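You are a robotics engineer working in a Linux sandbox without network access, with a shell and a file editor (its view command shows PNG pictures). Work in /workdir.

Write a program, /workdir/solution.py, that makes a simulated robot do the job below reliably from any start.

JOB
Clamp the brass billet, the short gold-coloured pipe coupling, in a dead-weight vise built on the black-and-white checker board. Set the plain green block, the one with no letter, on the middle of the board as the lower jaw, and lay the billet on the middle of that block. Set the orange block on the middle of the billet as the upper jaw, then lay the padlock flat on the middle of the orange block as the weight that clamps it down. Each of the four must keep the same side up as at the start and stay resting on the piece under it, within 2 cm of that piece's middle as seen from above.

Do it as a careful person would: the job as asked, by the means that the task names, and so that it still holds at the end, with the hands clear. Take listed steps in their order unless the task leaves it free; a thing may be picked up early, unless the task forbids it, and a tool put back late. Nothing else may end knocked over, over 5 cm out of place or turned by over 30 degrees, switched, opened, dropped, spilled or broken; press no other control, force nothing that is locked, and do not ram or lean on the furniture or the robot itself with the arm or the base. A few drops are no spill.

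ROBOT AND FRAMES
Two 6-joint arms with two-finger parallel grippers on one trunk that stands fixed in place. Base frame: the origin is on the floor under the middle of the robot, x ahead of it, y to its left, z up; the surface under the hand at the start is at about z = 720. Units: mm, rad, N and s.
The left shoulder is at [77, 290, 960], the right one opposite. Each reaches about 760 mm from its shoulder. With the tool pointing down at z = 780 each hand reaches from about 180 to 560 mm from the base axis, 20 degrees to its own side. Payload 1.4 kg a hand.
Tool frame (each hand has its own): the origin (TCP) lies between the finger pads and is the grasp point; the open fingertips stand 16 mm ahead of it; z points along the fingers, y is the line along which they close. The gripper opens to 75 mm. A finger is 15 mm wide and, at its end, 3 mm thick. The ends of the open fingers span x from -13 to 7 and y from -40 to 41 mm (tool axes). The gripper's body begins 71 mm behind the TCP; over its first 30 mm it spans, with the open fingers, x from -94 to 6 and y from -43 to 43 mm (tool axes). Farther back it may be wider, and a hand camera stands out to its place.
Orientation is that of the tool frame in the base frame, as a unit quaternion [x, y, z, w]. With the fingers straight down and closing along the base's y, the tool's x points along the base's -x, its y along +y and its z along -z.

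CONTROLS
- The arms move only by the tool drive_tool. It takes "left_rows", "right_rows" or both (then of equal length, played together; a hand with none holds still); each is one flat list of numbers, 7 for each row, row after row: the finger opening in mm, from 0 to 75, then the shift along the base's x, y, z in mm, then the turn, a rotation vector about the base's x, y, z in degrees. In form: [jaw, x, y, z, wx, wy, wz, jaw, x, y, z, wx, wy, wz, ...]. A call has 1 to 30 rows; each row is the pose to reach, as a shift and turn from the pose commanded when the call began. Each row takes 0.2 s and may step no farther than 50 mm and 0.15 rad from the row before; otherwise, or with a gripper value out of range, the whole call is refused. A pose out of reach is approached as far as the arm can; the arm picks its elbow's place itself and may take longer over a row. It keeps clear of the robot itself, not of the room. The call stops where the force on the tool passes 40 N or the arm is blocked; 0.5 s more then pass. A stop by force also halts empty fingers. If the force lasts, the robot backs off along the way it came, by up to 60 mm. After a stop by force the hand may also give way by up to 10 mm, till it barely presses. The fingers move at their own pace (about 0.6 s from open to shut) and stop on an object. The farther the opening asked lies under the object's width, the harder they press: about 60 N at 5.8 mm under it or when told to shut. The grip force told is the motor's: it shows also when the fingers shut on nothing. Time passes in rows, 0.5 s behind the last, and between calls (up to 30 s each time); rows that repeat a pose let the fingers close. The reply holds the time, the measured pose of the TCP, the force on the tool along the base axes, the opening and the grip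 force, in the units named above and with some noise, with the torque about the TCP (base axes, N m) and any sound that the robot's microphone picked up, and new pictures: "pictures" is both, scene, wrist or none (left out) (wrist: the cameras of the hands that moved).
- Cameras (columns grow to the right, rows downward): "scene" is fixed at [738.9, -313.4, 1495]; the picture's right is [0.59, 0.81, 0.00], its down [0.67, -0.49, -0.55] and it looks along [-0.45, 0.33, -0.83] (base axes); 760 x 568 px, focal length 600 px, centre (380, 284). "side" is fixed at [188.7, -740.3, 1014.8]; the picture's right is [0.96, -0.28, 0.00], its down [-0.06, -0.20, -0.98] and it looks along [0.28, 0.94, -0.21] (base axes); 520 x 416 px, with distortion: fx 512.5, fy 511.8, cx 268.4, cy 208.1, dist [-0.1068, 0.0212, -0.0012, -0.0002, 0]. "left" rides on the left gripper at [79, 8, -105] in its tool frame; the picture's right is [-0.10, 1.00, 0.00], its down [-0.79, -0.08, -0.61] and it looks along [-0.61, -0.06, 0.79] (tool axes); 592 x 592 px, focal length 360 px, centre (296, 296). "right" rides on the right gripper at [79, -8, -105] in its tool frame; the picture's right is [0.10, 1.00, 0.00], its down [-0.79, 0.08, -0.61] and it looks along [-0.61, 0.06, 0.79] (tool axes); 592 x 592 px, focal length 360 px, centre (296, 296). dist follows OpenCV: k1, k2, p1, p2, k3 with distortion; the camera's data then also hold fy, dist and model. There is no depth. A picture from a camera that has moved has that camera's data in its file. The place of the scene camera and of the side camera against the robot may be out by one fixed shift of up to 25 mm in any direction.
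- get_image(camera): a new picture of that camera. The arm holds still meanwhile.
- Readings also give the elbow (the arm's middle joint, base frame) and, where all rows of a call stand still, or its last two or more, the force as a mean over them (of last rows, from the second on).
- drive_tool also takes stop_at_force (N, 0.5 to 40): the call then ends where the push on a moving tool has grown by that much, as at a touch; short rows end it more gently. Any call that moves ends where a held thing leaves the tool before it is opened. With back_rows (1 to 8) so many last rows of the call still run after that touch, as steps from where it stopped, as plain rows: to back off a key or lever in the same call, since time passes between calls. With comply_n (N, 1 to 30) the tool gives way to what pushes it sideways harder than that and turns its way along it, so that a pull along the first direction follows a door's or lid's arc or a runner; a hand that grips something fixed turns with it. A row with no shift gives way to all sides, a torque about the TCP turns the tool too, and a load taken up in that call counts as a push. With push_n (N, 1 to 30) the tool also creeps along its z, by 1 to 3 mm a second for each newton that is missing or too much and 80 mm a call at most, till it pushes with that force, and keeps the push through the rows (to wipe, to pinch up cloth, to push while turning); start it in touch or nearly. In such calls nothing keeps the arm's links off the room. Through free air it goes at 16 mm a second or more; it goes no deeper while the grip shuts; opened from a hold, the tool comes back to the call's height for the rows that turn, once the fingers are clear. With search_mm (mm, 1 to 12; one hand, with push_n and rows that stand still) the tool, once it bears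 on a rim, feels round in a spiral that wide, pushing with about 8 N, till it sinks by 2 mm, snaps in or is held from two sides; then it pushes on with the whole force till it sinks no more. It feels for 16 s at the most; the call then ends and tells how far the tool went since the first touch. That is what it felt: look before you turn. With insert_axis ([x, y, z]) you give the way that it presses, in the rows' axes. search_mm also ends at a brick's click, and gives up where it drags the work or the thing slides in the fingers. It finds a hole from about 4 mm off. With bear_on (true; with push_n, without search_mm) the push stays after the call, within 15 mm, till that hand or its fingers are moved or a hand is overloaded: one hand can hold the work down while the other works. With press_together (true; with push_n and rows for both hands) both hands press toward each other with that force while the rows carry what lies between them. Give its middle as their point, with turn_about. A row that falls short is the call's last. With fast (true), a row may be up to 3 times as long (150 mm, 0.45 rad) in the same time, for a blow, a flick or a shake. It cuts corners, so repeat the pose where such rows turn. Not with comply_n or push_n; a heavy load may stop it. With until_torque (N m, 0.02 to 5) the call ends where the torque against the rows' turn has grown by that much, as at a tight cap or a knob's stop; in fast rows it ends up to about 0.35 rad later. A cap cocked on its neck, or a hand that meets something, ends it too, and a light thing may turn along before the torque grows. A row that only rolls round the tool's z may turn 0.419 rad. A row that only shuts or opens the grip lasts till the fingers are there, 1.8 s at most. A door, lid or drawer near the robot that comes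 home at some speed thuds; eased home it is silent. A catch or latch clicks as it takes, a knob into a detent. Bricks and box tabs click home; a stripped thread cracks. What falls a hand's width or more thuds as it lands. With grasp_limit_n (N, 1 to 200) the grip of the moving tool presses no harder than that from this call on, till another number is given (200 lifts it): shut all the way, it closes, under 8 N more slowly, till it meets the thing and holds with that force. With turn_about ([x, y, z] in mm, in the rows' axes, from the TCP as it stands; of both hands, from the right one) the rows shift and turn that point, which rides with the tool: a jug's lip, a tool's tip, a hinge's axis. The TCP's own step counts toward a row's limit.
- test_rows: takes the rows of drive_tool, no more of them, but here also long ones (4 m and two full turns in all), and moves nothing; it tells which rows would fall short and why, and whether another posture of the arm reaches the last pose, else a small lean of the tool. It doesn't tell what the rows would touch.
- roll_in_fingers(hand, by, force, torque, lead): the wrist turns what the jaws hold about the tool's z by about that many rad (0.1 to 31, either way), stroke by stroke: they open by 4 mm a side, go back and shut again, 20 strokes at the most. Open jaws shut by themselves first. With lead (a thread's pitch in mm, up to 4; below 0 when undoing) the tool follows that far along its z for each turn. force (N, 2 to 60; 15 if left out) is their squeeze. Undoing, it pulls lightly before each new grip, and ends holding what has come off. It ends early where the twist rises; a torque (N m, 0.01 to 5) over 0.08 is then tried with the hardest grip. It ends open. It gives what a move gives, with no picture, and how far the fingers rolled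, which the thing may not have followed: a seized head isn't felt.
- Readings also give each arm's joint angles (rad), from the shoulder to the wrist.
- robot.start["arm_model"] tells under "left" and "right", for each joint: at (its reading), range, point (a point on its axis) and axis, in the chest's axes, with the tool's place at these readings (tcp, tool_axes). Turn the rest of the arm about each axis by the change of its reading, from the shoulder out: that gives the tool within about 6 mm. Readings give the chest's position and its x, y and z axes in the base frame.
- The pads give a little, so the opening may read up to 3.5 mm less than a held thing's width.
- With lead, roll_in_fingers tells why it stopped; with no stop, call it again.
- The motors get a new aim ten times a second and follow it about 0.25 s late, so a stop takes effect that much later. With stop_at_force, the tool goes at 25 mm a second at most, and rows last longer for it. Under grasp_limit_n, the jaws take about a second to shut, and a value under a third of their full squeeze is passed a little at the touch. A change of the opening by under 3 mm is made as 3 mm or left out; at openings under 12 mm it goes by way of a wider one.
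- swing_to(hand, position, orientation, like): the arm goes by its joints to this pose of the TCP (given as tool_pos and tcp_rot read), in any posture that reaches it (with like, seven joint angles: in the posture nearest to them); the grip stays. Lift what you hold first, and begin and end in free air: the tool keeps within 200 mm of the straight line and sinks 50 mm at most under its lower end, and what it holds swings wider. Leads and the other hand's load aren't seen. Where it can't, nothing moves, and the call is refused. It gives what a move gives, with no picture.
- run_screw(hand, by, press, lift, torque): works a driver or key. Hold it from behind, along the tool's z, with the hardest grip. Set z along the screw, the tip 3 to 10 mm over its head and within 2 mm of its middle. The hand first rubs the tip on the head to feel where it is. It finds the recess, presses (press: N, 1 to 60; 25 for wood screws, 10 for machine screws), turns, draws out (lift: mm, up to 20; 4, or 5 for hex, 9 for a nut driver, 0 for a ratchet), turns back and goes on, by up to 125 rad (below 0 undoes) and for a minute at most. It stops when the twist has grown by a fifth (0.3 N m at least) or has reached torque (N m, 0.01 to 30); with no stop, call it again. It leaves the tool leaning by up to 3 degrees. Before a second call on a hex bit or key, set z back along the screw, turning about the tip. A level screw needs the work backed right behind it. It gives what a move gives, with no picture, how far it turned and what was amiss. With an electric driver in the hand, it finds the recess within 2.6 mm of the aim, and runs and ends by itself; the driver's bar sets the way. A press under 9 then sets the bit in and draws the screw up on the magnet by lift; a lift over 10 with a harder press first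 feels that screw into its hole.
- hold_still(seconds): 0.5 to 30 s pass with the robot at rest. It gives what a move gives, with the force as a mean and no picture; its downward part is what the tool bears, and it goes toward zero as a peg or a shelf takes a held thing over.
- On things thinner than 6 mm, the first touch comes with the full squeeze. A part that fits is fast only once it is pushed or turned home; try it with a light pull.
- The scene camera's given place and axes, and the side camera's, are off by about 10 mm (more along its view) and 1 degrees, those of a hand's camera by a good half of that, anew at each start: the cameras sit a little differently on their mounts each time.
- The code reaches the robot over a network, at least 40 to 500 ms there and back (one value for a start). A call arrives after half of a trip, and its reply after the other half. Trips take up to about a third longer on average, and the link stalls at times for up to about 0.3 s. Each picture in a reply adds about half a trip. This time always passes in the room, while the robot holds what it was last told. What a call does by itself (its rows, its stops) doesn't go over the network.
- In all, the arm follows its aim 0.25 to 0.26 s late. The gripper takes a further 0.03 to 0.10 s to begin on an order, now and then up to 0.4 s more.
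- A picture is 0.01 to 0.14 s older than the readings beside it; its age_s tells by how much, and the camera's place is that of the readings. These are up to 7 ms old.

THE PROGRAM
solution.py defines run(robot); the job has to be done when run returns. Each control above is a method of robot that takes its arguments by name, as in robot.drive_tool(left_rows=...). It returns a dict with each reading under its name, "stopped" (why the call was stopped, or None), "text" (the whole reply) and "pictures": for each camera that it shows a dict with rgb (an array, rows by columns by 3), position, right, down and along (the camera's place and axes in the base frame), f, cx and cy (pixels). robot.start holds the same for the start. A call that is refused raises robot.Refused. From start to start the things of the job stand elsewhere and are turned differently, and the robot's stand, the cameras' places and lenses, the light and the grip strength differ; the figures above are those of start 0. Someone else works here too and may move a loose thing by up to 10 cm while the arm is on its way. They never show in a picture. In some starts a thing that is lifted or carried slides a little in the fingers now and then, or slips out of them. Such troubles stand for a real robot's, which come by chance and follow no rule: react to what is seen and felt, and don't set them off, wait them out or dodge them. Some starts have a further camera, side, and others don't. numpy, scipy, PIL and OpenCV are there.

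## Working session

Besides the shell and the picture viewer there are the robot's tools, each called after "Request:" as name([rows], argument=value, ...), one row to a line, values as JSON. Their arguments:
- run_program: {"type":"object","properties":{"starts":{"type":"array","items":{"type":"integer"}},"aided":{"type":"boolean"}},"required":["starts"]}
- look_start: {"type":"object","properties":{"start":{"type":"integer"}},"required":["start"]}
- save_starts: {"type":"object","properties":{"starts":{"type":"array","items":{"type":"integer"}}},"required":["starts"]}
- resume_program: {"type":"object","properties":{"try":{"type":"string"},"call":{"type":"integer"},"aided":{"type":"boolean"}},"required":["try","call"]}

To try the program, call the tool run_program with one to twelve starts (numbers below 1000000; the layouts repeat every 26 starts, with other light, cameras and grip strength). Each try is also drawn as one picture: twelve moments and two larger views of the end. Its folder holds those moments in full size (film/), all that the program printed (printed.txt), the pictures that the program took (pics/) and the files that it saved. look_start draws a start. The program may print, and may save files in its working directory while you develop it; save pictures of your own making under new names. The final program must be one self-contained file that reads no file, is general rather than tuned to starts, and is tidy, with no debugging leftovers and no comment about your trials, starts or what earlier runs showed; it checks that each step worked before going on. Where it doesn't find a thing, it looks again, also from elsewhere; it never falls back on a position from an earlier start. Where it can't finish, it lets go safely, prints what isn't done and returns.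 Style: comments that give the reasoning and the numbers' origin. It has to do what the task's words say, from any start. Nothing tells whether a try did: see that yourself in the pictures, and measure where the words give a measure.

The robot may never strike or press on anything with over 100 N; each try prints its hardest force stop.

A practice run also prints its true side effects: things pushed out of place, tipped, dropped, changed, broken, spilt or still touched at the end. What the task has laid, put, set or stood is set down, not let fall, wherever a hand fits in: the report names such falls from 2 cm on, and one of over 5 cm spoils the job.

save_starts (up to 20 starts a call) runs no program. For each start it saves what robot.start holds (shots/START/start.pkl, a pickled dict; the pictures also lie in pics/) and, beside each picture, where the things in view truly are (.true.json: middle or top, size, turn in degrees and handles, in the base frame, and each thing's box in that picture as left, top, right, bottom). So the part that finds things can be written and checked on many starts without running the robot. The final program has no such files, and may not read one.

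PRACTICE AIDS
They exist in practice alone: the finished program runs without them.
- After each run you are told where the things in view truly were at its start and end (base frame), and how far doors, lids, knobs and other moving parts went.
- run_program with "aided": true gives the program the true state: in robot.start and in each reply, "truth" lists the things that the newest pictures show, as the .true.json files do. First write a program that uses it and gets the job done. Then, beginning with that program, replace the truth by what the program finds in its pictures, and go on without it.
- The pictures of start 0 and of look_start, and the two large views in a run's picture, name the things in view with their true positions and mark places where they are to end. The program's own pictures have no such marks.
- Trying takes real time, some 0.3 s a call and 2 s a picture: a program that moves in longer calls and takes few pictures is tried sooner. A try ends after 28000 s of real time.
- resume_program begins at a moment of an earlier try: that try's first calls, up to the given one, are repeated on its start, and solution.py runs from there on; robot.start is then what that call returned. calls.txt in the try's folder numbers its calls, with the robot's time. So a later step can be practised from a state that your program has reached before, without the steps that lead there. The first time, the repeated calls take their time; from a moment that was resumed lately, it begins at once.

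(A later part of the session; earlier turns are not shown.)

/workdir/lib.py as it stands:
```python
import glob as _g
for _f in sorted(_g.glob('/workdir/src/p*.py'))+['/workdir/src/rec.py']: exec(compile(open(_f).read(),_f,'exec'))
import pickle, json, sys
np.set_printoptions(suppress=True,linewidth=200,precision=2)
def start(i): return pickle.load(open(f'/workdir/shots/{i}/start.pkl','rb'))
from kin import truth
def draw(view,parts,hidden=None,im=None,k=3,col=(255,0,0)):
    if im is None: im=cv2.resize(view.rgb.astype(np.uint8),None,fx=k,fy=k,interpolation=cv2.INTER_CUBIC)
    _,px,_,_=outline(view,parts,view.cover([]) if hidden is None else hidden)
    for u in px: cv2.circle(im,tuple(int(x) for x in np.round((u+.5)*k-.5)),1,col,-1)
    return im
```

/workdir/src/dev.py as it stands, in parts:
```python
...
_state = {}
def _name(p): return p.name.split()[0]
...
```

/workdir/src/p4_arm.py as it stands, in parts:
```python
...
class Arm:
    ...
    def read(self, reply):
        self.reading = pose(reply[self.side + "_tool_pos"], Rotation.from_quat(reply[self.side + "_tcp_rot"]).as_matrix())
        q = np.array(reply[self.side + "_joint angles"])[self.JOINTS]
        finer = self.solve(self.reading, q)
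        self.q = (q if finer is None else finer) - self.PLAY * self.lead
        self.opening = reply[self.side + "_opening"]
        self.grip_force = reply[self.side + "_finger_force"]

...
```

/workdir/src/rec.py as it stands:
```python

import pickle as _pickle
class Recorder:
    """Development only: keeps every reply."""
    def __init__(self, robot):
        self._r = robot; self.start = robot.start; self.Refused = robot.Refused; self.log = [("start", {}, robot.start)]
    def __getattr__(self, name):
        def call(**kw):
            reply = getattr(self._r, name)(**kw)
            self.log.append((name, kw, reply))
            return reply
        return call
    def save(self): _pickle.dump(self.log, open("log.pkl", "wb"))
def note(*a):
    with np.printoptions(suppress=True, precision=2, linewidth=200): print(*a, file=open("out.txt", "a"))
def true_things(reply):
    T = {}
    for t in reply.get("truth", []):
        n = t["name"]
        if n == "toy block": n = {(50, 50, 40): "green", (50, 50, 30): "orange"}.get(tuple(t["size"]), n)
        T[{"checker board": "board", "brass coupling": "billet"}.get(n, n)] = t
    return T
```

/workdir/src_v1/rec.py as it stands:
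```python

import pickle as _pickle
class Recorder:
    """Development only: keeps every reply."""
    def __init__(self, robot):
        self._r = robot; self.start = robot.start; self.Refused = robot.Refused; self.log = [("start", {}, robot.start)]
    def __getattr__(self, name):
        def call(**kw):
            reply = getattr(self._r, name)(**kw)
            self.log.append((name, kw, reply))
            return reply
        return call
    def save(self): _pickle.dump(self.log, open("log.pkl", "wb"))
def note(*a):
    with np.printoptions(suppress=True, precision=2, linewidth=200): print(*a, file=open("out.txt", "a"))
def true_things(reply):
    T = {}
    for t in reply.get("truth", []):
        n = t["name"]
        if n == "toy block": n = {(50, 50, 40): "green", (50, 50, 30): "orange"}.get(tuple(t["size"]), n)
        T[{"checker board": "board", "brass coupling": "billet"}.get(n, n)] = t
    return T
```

```bash
cd /workdir && for s in 0 2 3 5 9 22; do echo "== $s"; grep -E "TAKE|PUT|TROUBLE|LOCATE|SET DOWN|RELEASE|cpu|Trace" runs/009_start$s/out.txt | cut -c1-140 | awk '{printf "%s | ", $0} END {print ""}' | sed 's/ block//g; s/heading/h/g'; done; grep -v follow runs/009_start22/out.txt | head -30 | cut -c1-200
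```

```text
== 0
[37 94s] TAKE green right h 39 tilt 30 open 75.0 [410.7 97.8 739.6 38.6 0.1 -0.1] | [47 116s] PUT green | [65 146s] RELEASE | [68 153s] TAKE billet right h 0 tilt 30 open 75.0 [395.0 20.0 732.8 0.4 0.0 0.2] | [78 172s] PUT billet | [80 178s] TROUBLE a pose is out of reach | None | [82 181s] PUT billet | [82 181s] TROUBLE the billet cannot be set down as it is held | None | [84 184s] PUT billet | [84 184s] TROUBLE the billet cannot be set down as it is held | None | [86 186s] SET DOWN billet [array([464.,  -3., 720.])] | [96 202s] RELEASE | [99 207s] TAKE billet right h 30 tilt 30 open 75.0 [466.3 -1.6 731.5 29.6 -0.0 0.0] | [109 223s] PUT billet | [115 233s] RELEASE | [118 240s] TAKE orange left h -20 tilt 45 open 75.0 [540.3 133.0 733.6 -20.0 0.2 0.2] | [129 263s] PUT orange | [135 275s] RELEASE | [138 280s] TAKE padlock right h 0 tilt 35 open 75.0 [395.8 -214.2 727.6 0.5 0.0 -0.0] | [151 306s] PUT padlock | [159 320s] RELEASE | [162 326s] LOCATE padlock | cpu 44.503841579 | 
== 2
[37 94s] LOCATE padlock | [54 148s] TAKE green right h 31 tilt 20 open 75.0 [381.7 125.1 739.3 30.5 -0.2 -0.1] | [65 174s] PUT green | [77 195s] RELEASE | [80 202s] TAKE billet right h 0 tilt 20 open 75.0 [344.4 -51.8 733.0 0.2 -0.0 -0.0] | [92 220s] PUT billet | [93 223s] TROUBLE the right arm was stopped | stopped in row 8 (right hand): the held thing left the tool; the commanded pose is now the mea | [98 230s] TAKE billet right h 14 tilt 20 open 75.0 [392.5 -83.8 731.2 13.6 -0.0 0.0] | [108 245s] PUT billet | [132 280s] RELEASE | [135 286s] TAKE orange right h 47 tilt 45 open 75.0 [520.3 148.2 734.7 46.9 -0.1 -0.0] | [149 306s] PUT orange | [153 315s] TROUBLE what should bear the orange is not where it was | None | [155 318s] PUT orange | [159 324s] TROUBLE what should bear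 the orange is not where it was | None | [161 327s] PUT orange | [165 333s] TROUBLE what should bear the orange is not where it was | None | [167 335s] SET DOWN orange [array([517.,  65., 720.])] | [177 352s] RELEASE | [180 357s] TAKE orange right h 30 tilt 30 open 75.0 [527.0 74.3 735.7 30.4 -0.0 -0.1] | [190 372s] PUT orange | [196 383s] RELEASE | [199 389s] TAKE padlock right h 0 tilt 20 open 75.0 [339.2 -249.8 727.5 0.0 -0.0 -0.1] | [209 405s] PUT padlock | [215 416s] RELEASE | [218 422s] LOCATE padlock | cpu 48.276261046 | 
== 3
[37 112s] TAKE green right h 57 tilt 40 open 75.0 [396.8 80.3 739.6 -33.4 0.0 -0.0] | [47 140s] PUT green | [56 166s] RELEASE | [59 173s] TAKE billet right h 0 tilt 30 open 75.0 [502.7 2.9 733.1 0.3 0.0 -0.2] | [69 196s] PUT billet | [75 210s] RELEASE | [78 217s] TAKE orange right h 70 tilt 40 open 75.0 [551.6 94.4 735.6 -19.8 -0.0 0.0] | [88 241s] PUT orange | [113 300s] RELEASE | [116 307s] TAKE padlock right h 1 tilt 25 open 75.0 [449.2 -203.3 727.6 0.9 -0.0 0.0] | [126 330s] PUT padlock | [132 349s] RELEASE | [135 356s] LOCATE padlock | cpu 46.36211506 | 
== 5
[37 102s] TAKE green right h 89 tilt 20 open 75.0 [383.1 106.7 739.6 -0.9 -0.1 0.0] | [47 127s] PUT green | [53 141s] RELEASE | [56 148s] TAKE billet right h -1 tilt 15 open 75.0 [336.2 -24.0 733.4 -0.9 -0.0 -0.0] | [66 168s] PUT billet | [76 186s] RELEASE | [79 192s] TAKE orange left h 0 tilt 45 open 75.0 [516.5 120.7 733.5 -0.1 0.1 0.0] | [90 218s] PUT orange | [96 230s] TROUBLE what should bear the orange is not where it was | None | [98 233s] PUT orange | [102 240s] TROUBLE what should bear the orange is not where it was | None | [104 243s] PUT orange | [122 272s] TROUBLE what should bear the orange is not where it was | None | [124 275s] SET DOWN orange [array([485.,  -1., 720.])]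 | [134 292s] RELEASE | [137 298s] TAKE orange right h 61 tilt 20 open 75.0 [489.1 -4.8 733.9 -29.2 0.1 -0.1] | [148 324s] PUT orange | [150 331s] TROUBLE what should bear the orange is not where it was | None | [152 334s] SET DOWN orange [array([485.,  -1., 720.])] | [162 352s] RELEASE | cpu 39.640821179999996 | 
== 9
[37 100s] TAKE green left h 9 tilt 35 open 75.0 [338.7 131.3 739.8 9.3 0.0 -0.0] | [39 111s] TROUBLE the left arm was stopped | None | [43 117s] TAKE green left h 9 tilt 35 open 75.0 [340.9 130.2 736.3 9.1 -0.1 0.1] | [44 121s] TROUBLE the left arm was stopped | None | [48 127s] TAKE green right h 10 tilt 25 open 75.0 [341.1 130.2 735.4 9.7 -0.1 -0.2] | [59 156s] PUT green | [59 156s] TROUBLE the green cannot be set down as it is held | None | [61 160s] PUT green | [61 160s] TROUBLE the green cannot be set down as it is held | None | [63 163s] PUT green | [63 163s] TROUBLE the green cannot be set down as it is held | None | [65 166s] SET DOWN green [array([339., 131., 720.])] | [74 182s] RELEASE | [77 188s] TAKE green left h -46 tilt 35 open 75.0 [339.9 130.7 740.5 44.2 -0.1 0.1] | [88 218s] PUT green | [108 256s] RELEASE | [111 263s] TAKE billet right h 6 tilt 30 open 75.0 [489.9 15.5 732.4 5.6 0.0 -0.2] | [117 283s] TROUBLE the billet has moved | None | [121 289s] TAKE billet right h 2 tilt 35 open 75.0 [585.0 5.3 732.8 2.4 0.0 0.0] | [131 307s] PUT billet | [151 338s] RELEASE | [154 344s] TAKE orange right h 13 tilt 30 open 75.0 [416.2 143.9 733.0 103.3 0.1 -0.2] | [164 364s] PUT orange | [174 382s] RELEASE | [177 388s] TAKE padlock right h 3 tilt 20 open 75.0 [372.4 -166.4 727.1 3.1 0.0 -0.2] | [187 407s] PUT padlock | [197 424s] RELEASE | [200 430s] LOCATE padlock | cpu 58.564955407 | 
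== 22
[37 92s] TAKE green right h 20 tilt 35 open 75.0 [451.7 112.8 739.5 20.2 0.1 -0.1] | [47 113s] PUT green | [53 127s] RELEASE | [56 134s] TAKE billet right h -1 tilt 30 open 75.0 [519.5 29.8 732.3 -0.9 -0.0 -0.4] | [66 151s] PUT billet | [72 162s] RELEASE | [75 168s] TAKE orange left h 1 tilt 35 open 75.0 [587.2 118.0 734.7 1.3 -0.2 -0.1] | [86 193s] SET DOWN orange [array([ 478., -119.,  720.])] | [95 209s] RELEASE | [98 216s] TAKE orange right h 45 tilt 30 open 75.0 [481.5 -122.6 734.3 -44.9 0.2 -0.2] | [109 241s] PUT orange | [115 252s] RELEASE | [118 258s] TAKE padlock right h -1 tilt 30 open 75.0 [461.7 -200.5 725.9 -0.6 -0.2 -0.2] | [128 275s] PUT padlock | [134 287s] RELEASE | [137 292s] LOCATE padlock | cpu 36.550182301999996 | 
[28 66s] calibrated [610.8 -102.3 730.0 8.2 0.0 0.0] [array([-1.4,  1.3, -0.1,  2.4, -1.8, -0.6, -0.2, -0.1, -0.1, -0.7, -0.8]), array([ 1.1,  0. ,  0.2,  0.1,  1.2, -0.2, -0.2,  0.1,  0. ,  0.6, -0.3
[30 72s] look left tool [ 439.2  163.7 1040.6] open 75.0 seen ['billet', 'orange'] lost ['green', 'padlock'] stack 0
[32 77s] look left tool [ 340.2  150.4 1007.6] open 75.0 seen ['green', 'billet', 'orange'] lost ['padlock'] stack 0
[35 87s] look right tool [ 440.1 -165.2 1036.8] open 75.0 seen ['billet', 'orange'] lost ['padlock'] stack 0
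[37 92s] look right tool [ 339.6 -150.7 1008.4] open 75.0 seen ['green', 'billet', 'orange', 'padlock'] lost [] stack 0
[37 92s] TAKE green block right heading 20 tilt 35 open 75.0 [451.7 112.8 739.5 20.2 0.1 -0.1]
[40 100s] look right tool [409.1  98.2 808.4] open 75.0 seen ['green', 'billet', 'orange'] lost [] stack 0
[42 104s] look right tool [420.  103.  790.7] open 75.0 seen ['green', 'billet', 'orange'] lost [] stack 0
[44 108s] look right tool [452.  115.7 743.3] open 75.0 seen ['green', 'billet'] lost [] stack 0
[47 113s] look right tool [451.7 113.7 752.6] open 49.1 seen ['billet'] lost [] stack 0
      held green in hand [ 2.9 -0.1  7.6] pose [453.6 114.2 744.7 18.9 9.3 3.3] fit [0.81, 0.81, 0.7, 0.8, 0.37, 0.8]
[47 113s] PUT green block
[49 121s] look right tool [ 600.1 -100.7  777.2] open 49.1 seen [] lost [] stack 0
      held green in hand [ 2.9 -0.3  7.4] pose [603.0 -101.8 769.9 -14.7 0.8 -0.3] fit [0.83, 0.84, 0.73, 0.84, 0.84, 0.68]
      offset [-5.   0.2 19.9] board True true [-10.   4.  49.] yaw 167.0 
[51 124s] look right tool [607.4 -99.6 765.9] open 49.1 seen [] lost [] stack 0
      held green in hand [ 3.1 -0.3  7.2] pose [610.2 -100.6 758.6 -15.2 -0.4 -0.7] fit [0.75, 0.82, 0.66, 0.66, 0.37, 0.63]
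      offset [ 2.2 -0.6  8.6] board True true [-2.  5. 37.] yaw 166.0 
[53 127s] look right tool [605.9 -98.6 757.4] open 49.1 seen [] lost [] stack 0
      held green in hand [ 2.9 -0.3  7.2] pose [608.7 -99.7 750.3 -15.2 0.2 0.2] fit [0.77, 0.82, 0.68, 0.36, 0.42, 0.67]
      offset [0.7 2.3 0.3] board True true [-4.  6. 29.] yaw 167.0 
[53 127s] RELEASE
[56 134s] look right tool [554.7 -83.2 807.9] open 75.0 seen ['green'] lost [] stack 0
      offset [-5.   3.8 -0.6] board True true [-7.  7. 25.] yaw 168.0 
[56 134s] TAKE billet right heading -1 tilt 30 open 75.0 [519.5 29.8 732.3 -0.9 -0.0 -0.4]
[59 140s] look right tool [477.2  30.6 807.6] open 75.0 seen ['green', 'billet', 'orange'] lost [] stack 1
[61 144s] look right tool [495.1  29.6 774.3] open 75.0 seen ['green', 'billet', 'orange'] lost [] stack 1
[63 147s] look right tool [513.5  28.6 741.3] open 75.0 seen ['billet', 'orange'] lost [] stack 1
[66 151s] look right tool [511.2  25.9 745.4] open 51.4 seen ['green', 'orange'] lost [] stack 1
      held billet in hand [ 0.7 -0.3 10. ] pose [515.4 25.3 736.3 -1.4 2.5 0.6] fit [0.92, 0.65, 0.93, 0.93, 0.59, 0.92]
```

View /workdir/runs/009_start0/film.png

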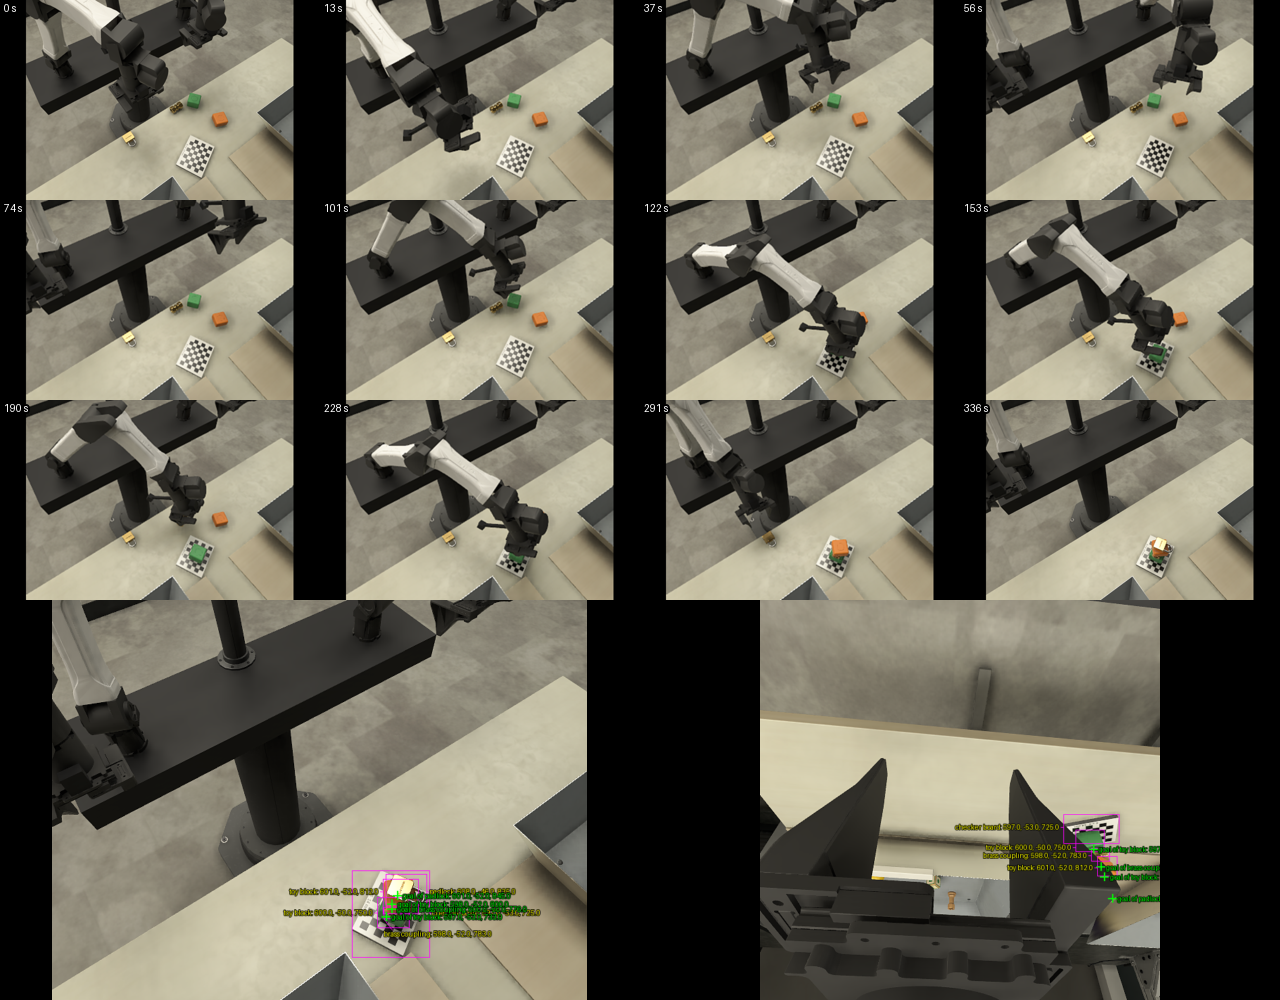

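```bash
cd /workdir && cat > seg.sh <<'E'
#!/bin/sh
# seg.sh run from to
awk -v a=$2 -v b=$3 '{ if (match($0,/\[[0-9]+ [0-9]+s\]/)) { split(substr($0,RSTART+1,RLENGTH),p," "); c=p[1]+0 } if (c>=a && c<=b) print }' runs/$1/out.txt | sed -E 's/ lost \[\]//; s/ +/ /g; s/ lead \[[^]]*\]//; s/ n[0-9] pace [0-9]+//; s/ (right|left)//' | cut -c1-${4:-190}
E
chmod +x seg.sh; ./seg.sh 009_start22 44 53; python3 - <<'E'
import pickle
L=pickle.load(open('/workdir/runs/009_start22/log.pkl','rb'))
for c in (44,47,49,51,53,56):
    print(c,[t for t in L[c][2]['truth'] if t['size']==[50,50,40]])
E
python3 show.py 009_start22 44 47 49 51 53 56
```

```text
[44 108s] look tool [452. 115.7 743.3] open 75.0 seen ['green', 'billet'] stack 0
 [46 112s] follow to [452.4 115.9 757.9] miss [-0.7 -2.3 -5.3 -0.6 0.4 0.1] F [1.2, 0.8, -3.1]
[47 113s] look tool [451.7 113.7 752.6] open 49.1 seen ['billet'] stack 0
 held green in hand [ 2.9 -0.1 7.6] pose [453.6 114.2 744.7 18.9 9.3 3.3] fit [0.81, 0.81, 0.7, 0.8, 0.37, 0.8]
[47 113s] PUT green block
 [48 120s] follow to [ 600.9 -101. 777.5] miss [-0.8 0.3 -0.3 0.1 0.2 0.3] F [-4.3, -1.6, -0.2]
[49 121s] look tool [ 600.1 -100.7 777.2] open 49.1 seen [] stack 0
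 held green in hand [ 2.9 -0.3 7.4] pose [603.0 -101.8 769.9 -14.7 0.8 -0.3] fit [0.83, 0.84, 0.73, 0.84, 0.84, 0.68]
 offset [-5. 0.2 19.9] board True true [-10. 4. 49.] yaw 167.0 
 [50 123s] follow to [ 605. -100.9 763.3] miss [ 2.4 1.3 2.7 0.5 -0.3 -0.1] F [-1.6, -0.5, 1.9]
[51 124s] look tool [607.4 -99.6 765.9] open 49.1 seen [] stack 0
 held green in hand [ 3.1 -0.3 7.2] pose [610.2 -100.6 758.6 -15.2 -0.4 -0.7] fit [0.75, 0.82, 0.66, 0.66, 0.37, 0.63]
 offset [ 2.2 -0.6 8.6] board True true [-2. 5. 37.] yaw 166.0 
 [52 126s] follow to [605.3 -98.9 756.3] miss [ 0.6 0.2 1.1 0. -0.1 -0. ] F [-5.0, -3.5, 0.7]
[53 127s] look tool [605.9 -98.6 757.4] open 49.1 seen [] stack 0
 held green in hand [ 2.9 -0.3 7.2] pose [608.7 -99.7 750.3 -15.2 0.2 0.2] fit [0.77, 0.82, 0.68, 0.36, 0.42, 0.67]
 offset [0.7 2.3 0.3] board True true [-4. 6. 29.] yaw 167.0 
[53 127s] RELEASE
44 [{'name': 'toy block', 'centre': [458.0, 117.0, 740.0], 'size': [50.0, 50.0, 40.0], 'yaw': -160.0, 'tilt': 0, 'foot_top_z': [720.0, 760.0]}]
47 [{'name': 'toy block', 'centre': [457.0, 115.0, 748.0], 'size': [50.0, 50.0, 40.0], 'yaw': -160.0, 'tilt': 1, 'foot_top_z': [728.0, 769.0]}]
49 [{'name': 'toy block', 'centre': [607.0, -95.0, 774.0], 'size': [50.0, 50.0, 40.0], 'yaw': 167.0, 'tilt': 9, 'foot_top_z': [750.0, 797.0]}]
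51 [{'name': 'toy block', 'centre': [615.0, -94.0, 762.0], 'size': [50.0, 50.0, 40.0], 'yaw': 166.0, 'tilt': 10, 'foot_top_z': [738.0, 787.0]}]
53 [{'name': 'toy block', 'centre': [613.0, -93.0, 754.0], 'size': [50.0, 50.0, 40.0], 'yaw': 167.0, 'tilt': 10, 'foot_top_z': [730.0, 778.0]}]
56 [{'name': 'toy block', 'centre': [610.0, -92.0, 750.0], 'size': [50.0, 50.0, 40.0], 'yaw': 168.0, 'tilt': 0, 'foot_top_z': [730.0, 770.0]}]
```

View /workdir/viz/a.png

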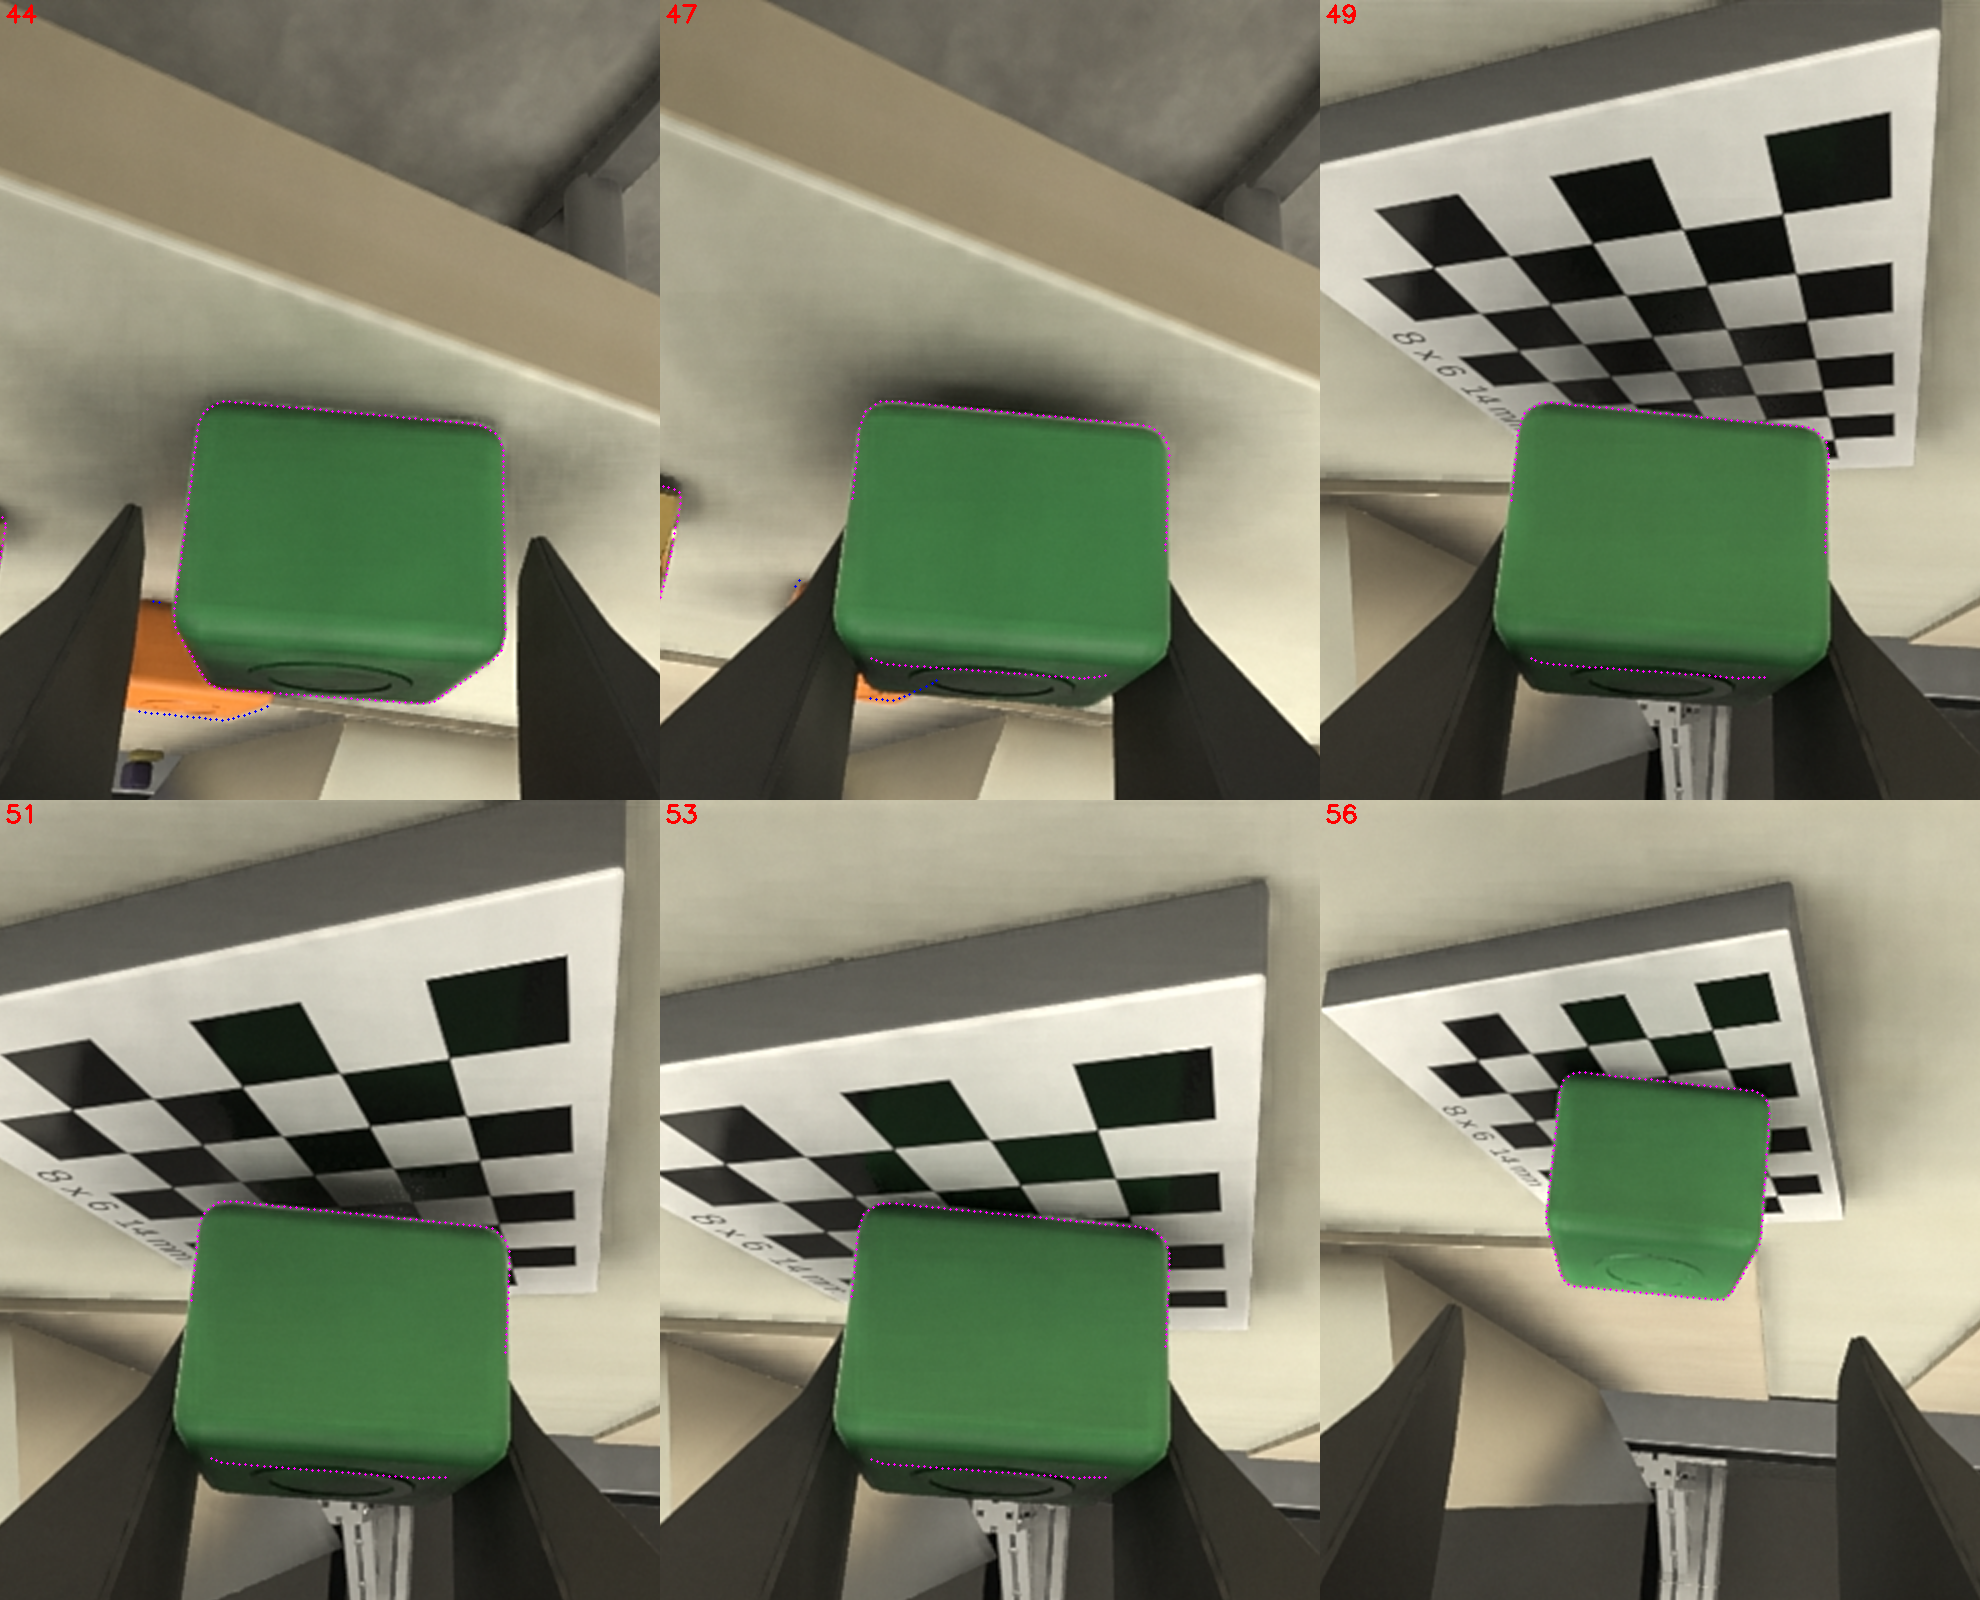

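```bash
cd /workdir && python3 - <<'E'
p='/workdir/src/dev.py'; s=open(p).read()
s=s.replace("""fit {_state.pop('hfit',None)}\"""","""fit {_state.pop('hfit',None)} TRUE {[tr.get(_name(job.held),{}).get(k) for k in ('centre','tilt')]}\"""")
open(p,'w').write(s)
E
cat > tru.py <<'E'
from lib import *
L=pickle.load(open(f'/workdir/runs/{sys.argv[1]}/log.pkl','rb'))
for c in range(int(sys.argv[3]),int(sys.argv[4])+1):
    t=true_things(L[c][2]).get(sys.argv[2])
    if t: print(c,t['centre'],t['yaw'],'tilt',t['tilt'],end=' | ')
print()
E
./seg.sh 009_start0 74 82; python3 tru.py 009_start0 billet 74 84; ./seg.sh 009_start9 38 61; python3 tru.py 009_start9 green 54 64; python3 - <<'E'
import pickle
L=pickle.load(open('/workdir/runs/009_start9/log.pkl','rb'))
print(L[39][2]['text'][:600]); 
L=pickle.load(open('/workdir/runs/009_start2/log.pkl','rb'))
print(L[93][2]['text'][:400]); 
E
./seg.sh 009_start2 90 98;  python3 tru.py 009_start2 billet 88 102
```

```text
 [74 167s] follow to [391.4 19.7 739.4] miss [ 0.4 0.8 0. -0. -0.4 -0. ] F [-2.6, -2.3, 1.6]
[75 168s] look tool [391.8 20.6 739.4] open 75.0 seen ['billet'] stack 1
 [77 172s] follow to [392.2 20.3 754.1] miss [-0.9 -0.9 -2.7 -0.5 0.5 0.3] F [0.7, 2.0, -2.9]
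[78 172s] look tool [391.4 19.5 751.4] open 51.2 seen [] stack 1
 held billet in hand [ 0.3 -0.3 8.2] pose [395.2 19.2 744.2 1.5 -1.0 0.6] fit [0.82, 0.7, 0.78, 0.16, 0.16, 0.78]
[78 172s] PUT billet
 [79 178s] follow to [596.2 -40.8 809.6] miss [-2.8 -3.1 -2.2 -0.1 0.5 0.1] F [-7.5, -3.6, -0.2]
[80 178s] look tool [593.4 -43.8 807.4] open 51.2 seen ['green', 'orange'] stack 1
 held billet in hand [ 1.7 -0.4 11.1] pose [596.8 -42.2 796.9 30.1 -1.8 -1.4] fit [0.74, 0.74, 0.62, 0.76, 0.77, 0.69]
 offset [-4.9 -3.6 12.7] board False true [-6. -4. 47.] yaw -61.0 
[80 178s] TROUBLE a pose is out of reach | None
[80 178s] RECOVER
 [82 181s] follow to [594.5 -46.2 819.5] miss [-1.7 -1.7 -1.8 -0.5 0.5 -0.1] F [-6.3, -2.4, -1.8]
[82 181s] PUT billet
[82 181s] TROUBLE the billet cannot be set down as it is held | None
[82 181s] RECOVER
74 [393.0, 12.0, 734.0] -90.0 tilt 0 | 75 [393.0, 12.0, 734.0] -90.0 tilt 0 | 76 [393.0, 12.0, 734.0] -90.0 tilt 0 | 77 [392.0, 11.0, 745.0] -89.0 tilt 1 | 78 [392.0, 11.0, 745.0] -89.0 tilt 1 | 79 [594.0, -54.0, 797.0] -61.0 tilt 2 | 80 [594.0, -54.0, 797.0] -61.0 tilt 2 | 81 [594.0, -54.0, 797.0] -61.0 tilt 2 | 82 [592.0, -55.0, 807.0] -61.0 tilt 2 | 83 [592.0, -55.0, 807.0] -61.0 tilt 2 | 84 [589.0, -56.0, 812.0] -61.0 tilt 1 | 
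 [38 108s] follow to [ 240. -375. 960.] miss [-0.7 -0.4 1.6 -0.7 -0.5 -0.2] F [1.9, 0.7, 1.3]
[39 111s] TROUBLE the arm was stopped | None
[39 111s] RECOVER
 [41 115s] follow to [261.6 141.8 860.6] miss [ 4.2 -3.5 2.6 -0.5 -1.1 -0.1] F [0.7, 0.8, -1.5]
[43 117s] look tool [265.8 138.2 863.3] open 75.0 seen ['green', 'billet', 'orange'] stack 0
[43 117s] TAKE green block heading 9 tilt 35 open 75.0 [340.9 130.2 736.3 9.1 -0.1 0.1]
[44 121s] TROUBLE the arm was stopped | None
[44 121s] RECOVER
 [46 125s] follow to [256.8 126. 866.1] miss [-1.4 4.1 -3.4 0.8 0.6 0.4] F [1.0, -0.1, -1.6]
[48 127s] look tool [255.5 129.9 862.9] open 75.0 seen ['green', 'billet', 'orange'] stack 0
[48 127s] TAKE green block heading 10 tilt 25 open 75.0 [341.1 130.2 735.4 9.7 -0.1 -0.2]
 [49 134s] follow to [240. 375. 960.] miss [-0.8 1.5 -4.3 0.5 0.4 -0.4] F [-2.0, -2.0, -1.5]
 [50 140s] follow to [307.9 124.5 807.9] miss [ 0.4 -0.3 0. -0. 0.6 0.1] F [-2.1, -6.5, 0.7]
[52 142s] look tool [308.2 124.3 807.9] open 75.0 seen ['green', 'billet', 'orange'] stack 0
 [53 145s] follow to [320.1 127.6 792.5] miss [ 0.6 -0. 1.3 0. -0. 0.2] F [-2.7, -4.4, 0.9]
[54 146s] look tool [320.9 127.6 793.8] open 75.0 seen ['green', 'billet', 'orange'] stack 0
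 [55 150s] follow to [341.5 131.7 744.5] miss [ 1.1 0.4 0.4 -0.1 -0.3 -0.1] F [-2.3, -3.5, 1.2]
[56 150s] look tool [342.6 132.1 744.9] open 75.0 seen ['green', 'billet'] stack 0
 [58 155s] follow to [343.3 132.6 759.5] miss [-0.2 -1.8 -4.2 -0.4 0.3 -0.1] F [-0.4, 0.5, -2.6]
[59 156s] look tool [343.2 130.9 755.4] open 48.9 seen ['billet'] stack 0
 held green in hand [ 1.5 -0.1 4.1] pose [343.6 130.9 751.1 9.6 0.2 0.0] fit [0.99, 0.96, 0.97, 0.98, 0.97, 0.68]
[59 156s] PUT green block
[59 156s] TROUBLE the green block cannot be set down as it is held | None
[59 156s] RECOVER
 [61 160s] follow to [343.3 130.9 767.6] miss [-0.4 -1.1 -4.1 -0.1 0.2 -0. ] F [0.1, 0.3, -2.6]
[61 160s] PUT green block
[61 160s] TROUBLE the green block cannot be set down as it is held | None
[61 160s] RECOVER
54 [340.0, 122.0, 740.0] 98.0 tilt 0 | 55 [340.0, 122.0, 740.0] 98.0 tilt 0 | 56 [340.0, 122.0, 740.0] 98.0 tilt 0 | 57 [340.0, 122.0, 740.0] 98.0 tilt 0 | 58 [340.0, 120.0, 750.0] 98.0 tilt 0 | 59 [340.0, 120.0, 750.0] 98.0 tilt 0 | 60 [340.0, 120.0, 751.0] 98.0 tilt 0 | 61 [339.0, 119.0, 759.0] 98.0 tilt 1 | 62 [339.0, 119.0, 759.0] 98.0 tilt 1 | 63 [339.0, 118.0, 767.0] 98.0 tilt 1 | 64 [339.0, 118.0, 768.0] 98.0 tilt 1 | 
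t: 111.0
left_tool_pos: [289.3, 134.3, 822.6]
left_tcp_rot: [-0.081, 0.953, 0.007, 0.291]
left_wrist_force: [-2.4, 3.7, 0.9]
left_torque: [0.02, 0.1, -0.08]
left_opening: 75.0
left_finger_force: 0.1
left_joint angles: [0.773, 0.028, 0.0, 2.527, 0.185, 2.016, 0.85]
left_elbow: [78.9, 281.0, 1224.0]
left hand out of reach, approached as far as the arm can: row 12 (row 12: the arm would meet the robot's body; short by 5.0 mm and 0.0 rad)
right_tool_pos: [227.2, -381.5, 959.1]
right_tcp_rot: [-0.004, 0.998, -0.024, 0.065]
right_wrist_force: [2.1, 0.4, 0.5]
right_torque: [-0.06, 0.07, -0.08]
right_
t: 222.8
left_tool_pos: [247.5, 379.2, 956.4]
left_tcp_rot: [-0.014, 0.995, -0.006, 0.095]
left_wrist_force: [-1.0, -1.0, 0.2]
left_torque: [0.02, 0.06, 0.04]
left_opening: 74.9
left_finger_force: 0.1
left_joint angles: [-0.389, -0.267, 0.0, 2.133, 1.101, 1.491, -0.354]
left_elbow: [14.1, 281.1, 1215.0]
right_tool_pos: [430.1, -83.8, 799.7]
right_tcp_rot: [-0.159, 0.967, 0.059, 0.192]
right_wrist_
 [91 220s] follow to [337.9 -53.9 754.7] miss [-1.6 -1.2 -2.8 -0.2 0.5 0.1] F [0.4, 0.8, -3.7]
[92 220s] look tool [336.3 -55.1 751.9] open 51.2 seen [] stack 1
 held billet in hand [-2.5 0.1 8.4] pose [341.4 -55.1 744.8 -0.4 1.1 0.2] fit [0.88, 0.86, 0.6, 0.21, 0.22, 0.19]
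[92 220s] PUT billet
[93 223s] TROUBLE the arm was stopped | stopped in row 8 (right hand): the held thing left the tool; the commanded pose is now the measured one
[93 223s] RECOVER
 [96 228s] follow to [404.7 -99.8 840.2] miss [-0.8 1.1 0.5 0.1 0.1 0.2] F [5.1, 2.2, -0.2]
[98 230s] look tool [402.2 -99.4 840.3] open 74.9 seen ['green', 'billet', 'orange'] stack 1
[98 230s] TAKE billet heading 14 tilt 20 open 75.0 [392.5 -83.8 731.2 13.6 -0.0 0.0]
88 [355.0, -51.0, 734.0] -90.0 tilt 0 | 89 [355.0, -51.0, 734.0] -90.0 tilt 0 | 90 [355.0, -51.0, 734.0] -90.0 tilt 0 | 91 [353.0, -52.0, 745.0] -90.0 tilt 1 | 92 [353.0, -52.0, 745.0] -90.0 tilt 1 | 93 [402.0, -82.0, 734.0] -76.0 tilt 0 | 94 [402.0, -82.0, 734.0] -76.0 tilt 0 | 95 [402.0, -82.0, 734.0] -76.0 tilt 0 | 96 [402.0, -82.0, 734.0] -76.0 tilt 0 | 97 [402.0, -82.0, 734.0] -76.0 tilt 0 | 98 [402.0, -82.0, 734.0] -76.0 tilt 0 | 99 [402.0, -82.0, 734.0] -76.0 tilt 0 | 100 [402.0, -82.0, 734.0] -76.0 tilt 0 | 101 [402.0, -82.0, 734.0] -76.0 tilt 0 | 102 [402.0, -82.0, 734.0] -76.0 tilt 0 | 
```

```bash
cd /workdir && ./seg.sh 009_start5 90 122 | grep -v "follow to" | cut -c1-150 | head -48; python3 show.py 009_start5 92 96 150; cp viz/a.png viz/b.png; python3 show.py 009_start2 151 153 192; python3 -c "
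import cv2,numpy as np
a=cv2.imread('viz/b.png')[:600];b=cv2.imread('viz/a.png')[:600];cv2.imwrite('viz/a.png',cv2.resize(np.vstack([a,b]),None,fx=.8,fy=.8,interpolation=cv2.INTER_AREA))"
```

```text
[90 218s] look tool [514.8 114.6 756.8] open 49.0 seen [] stack 2
 held orange in hand [ 2.4 -0.4 10.4] pose [520.5 114.1 747.9 -0.8 -0.0 0.2] fit [0.96, 0.96, 0.78, 0.94, 0.47, 0.78]
[90 218s] PUT orange block
[92 224s] look tool [ 498.3 -113.1 838.3] open 49.0 seen ['green', 'billet', 'padlock'] stack 2
 held orange in hand [ 4.6 -0.3 12. ] pose [501.8 -117.0 826.5 -45.3 -0.1 -0.0] fit [0.99, 0.99, 0.76, 0.99, 0.51, 0.74]
 offset [-0.2 3.5 15.9] board False true [ 0. 3. 44.] yaw -135.0 
[94 227s] look tool [ 498.1 -116.1 828. ] open 49.0 seen ['green', 'billet', 'padlock'] stack 2
 held orange in hand [ 4.7 -0.3 11.9] pose [501.4 -119.8 816.2 -44.8 0.4 -0.1] fit [0.72, 0.68, 0.5, 0.67, 0.7, 0.34]
 offset [-1.5 0.7 5.4] board False true [-1. 0. 33.] yaw -134.0 
[96 230s] look tool [ 499.5 -116.5 822.9] open 49.0 seen ['green', 'padlock'] stack 2
 held orange in hand [ 6.1 -0.3 13.1] pose [502.9 -120.2 809.3 -45.2 -4.4 4.2] fit [0.71, 0.73, 0.5, 0.71, 0.72, 0.37]
 offset [ 0.2 0.4 -1.5] board False true [ 1. 0. 28.] yaw -134.0 
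[96 230s] TROUBLE what should bear the orange block is not where it was | None
[96 230s] RECOVER
[98 233s] PUT orange block
[100 236s] look tool [ 501.5 -119.2 865.5] open 49.0 seen ['billet', 'padlock'] stack 2
 held orange in hand [ 4.7 -0.4 11.9] pose [504.1 -122.1 853.4 -44.9 3.7 -4.1] fit [0.98, 0.98, 0.77, 0.99, 0.44, 0.68]
 offset [ 2.3 -0.8 42.9] board False true [ 3. -2. 70.] yaw -134.0 
[102 240s] look tool [ 497.2 -117.1 826.2] open 49.0 seen ['green', 'padlock'] stack 2
 held orange in hand [ 6.6 -0.4 14. ] pose [500.5 -121.0 811.7 -45.3 -5.4 6.4] fit [0.73, 0.74, 0.51, 0.74, 0.74, 0.37]
 offset [-2.2 0.3 0.1] board False true [-1. -1. 31.] yaw -135.0 
[102 240s] TROUBLE what should bear the orange block is not where it was | None
[102 240s] RECOVER
[104 243s] PUT orange block
[106 247s] look tool [ 502.8 -119.1 869.9] open 49.0 seen ['billet', 'padlock'] stack 2
 held orange in hand [ 4.7 -0.3 11.8] pose [504.9 -121.5 857.6 -44.8 5.7 -6.3] fit [0.94, 0.42, 0.86, 0.93, 0.38, 0.95]
 offset [ 3.3 -1.4 46.7] board False true [ 4. -2. 74.] yaw -135.0 
[108 251s] look tool [ 496.6 -116.2 867.2] open 49.0 seen ['billet', 'padlock'] stack 2
 held orange in hand [ 4.4 -0.4 12.2] pose [500.1 -120.4 855.3 -45.2 0.3 -0.1] fit [0.98, 0.98, 0.75, 0.98, 0.46, 0.75]
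 offset [-2.9 -0. 44.3] board False true [-2. 0. 72.] yaw -135.0 
[110 255s] look tool [ 498.5 -116.9 831.2] open 49.0 seen ['green', 'billet', 'padlock'] stack 2
 held orange in hand [ 4.7 -0.3 11.9] pose [501.8 -120.7 819.5 -45.1 0.2 0.2] fit [0.97, 0.98, 0.73, 0.56, 0.55, 0.62]
 offset [-0.2 0.5 8.5] board False true [ 1. 0. 36.] yaw -134.0 
[112 258s] look tool [ 500. -115.9 823. ] open 49.0 seen ['green', 'billet', 'padlock'] stack 2
 held orange in hand [ 6.2 -0.3 13. ] pose [503.2 -119.5 809.5 -44.6 -4.0 4.2] fit [0.72, 0.73, 0.51, 0.72, 0.73, 0.38]
 offset [ 0.5 1.3 -1.4] board False true [ 1. 0. 28.] yaw -134.0 
[114 260s] look tool [ 500.1 -115.7 826.8] open 49.0 seen ['green', 'billet', 'padlock'] stack 2
 held orange in hand [ 6.8 -0.4 14.2] pose [503.5 -119.6 811.9 -44.9 -6.8 6.9] fit [0.68, 0.69, 0.52, 0.69, 0.69, 0.36]
 offset [ 0.4 1.1 -0.1] board False true [ 1. 0. 31.] yaw -134.0 
[116 263s] look tool [ 499.5 -115.8 833.4] open 49.0 seen ['green', 'billet', 'padlock'] stack 2
 held orange in hand [ 4.7 -0.3 11.8] pose [502.8 -119.5 821.7 -44.7 0.3 -0.2] fit [0.98, 0.54, 0.98, 0.56, 0.54, 0.26]
 offset [0.1 1.5 9.8] board False true [ 1. 1. 37.] yaw -134.0 
[118 266s] look tool [ 500.1 -116.7 825.1] open 49.0 seen ['green', 'billet', 'padlock'] stack 2
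 held orange in hand [ 6.9 -0.4 13.9] pose [503.3 -120.4 810.4 -45.2 -6.7 6.6] fit [0.65, 0.69, 0.5, 0.68, 0.72, 0.32]
 offset [ 0.8 0.1 -0.5] board False true [ 2. -1. 30.] yaw -134.0 
[120 269s] look tool [ 498.7 -116.1 827.2] open 49.0 seen ['green', 'billet', 'padlock'] stack 2
 held orange in hand [ 6.8 -0.4 14.2] pose [502.1 -120.0 812.2 -45.6 -6.7 6.8] fit [0.69, 0.69, 0.53, 0.71, 0.68, 0.68]
 offset [-0.7 1.2 0.2] board False true [ 0. 0. 31.] yaw -135.0 
```

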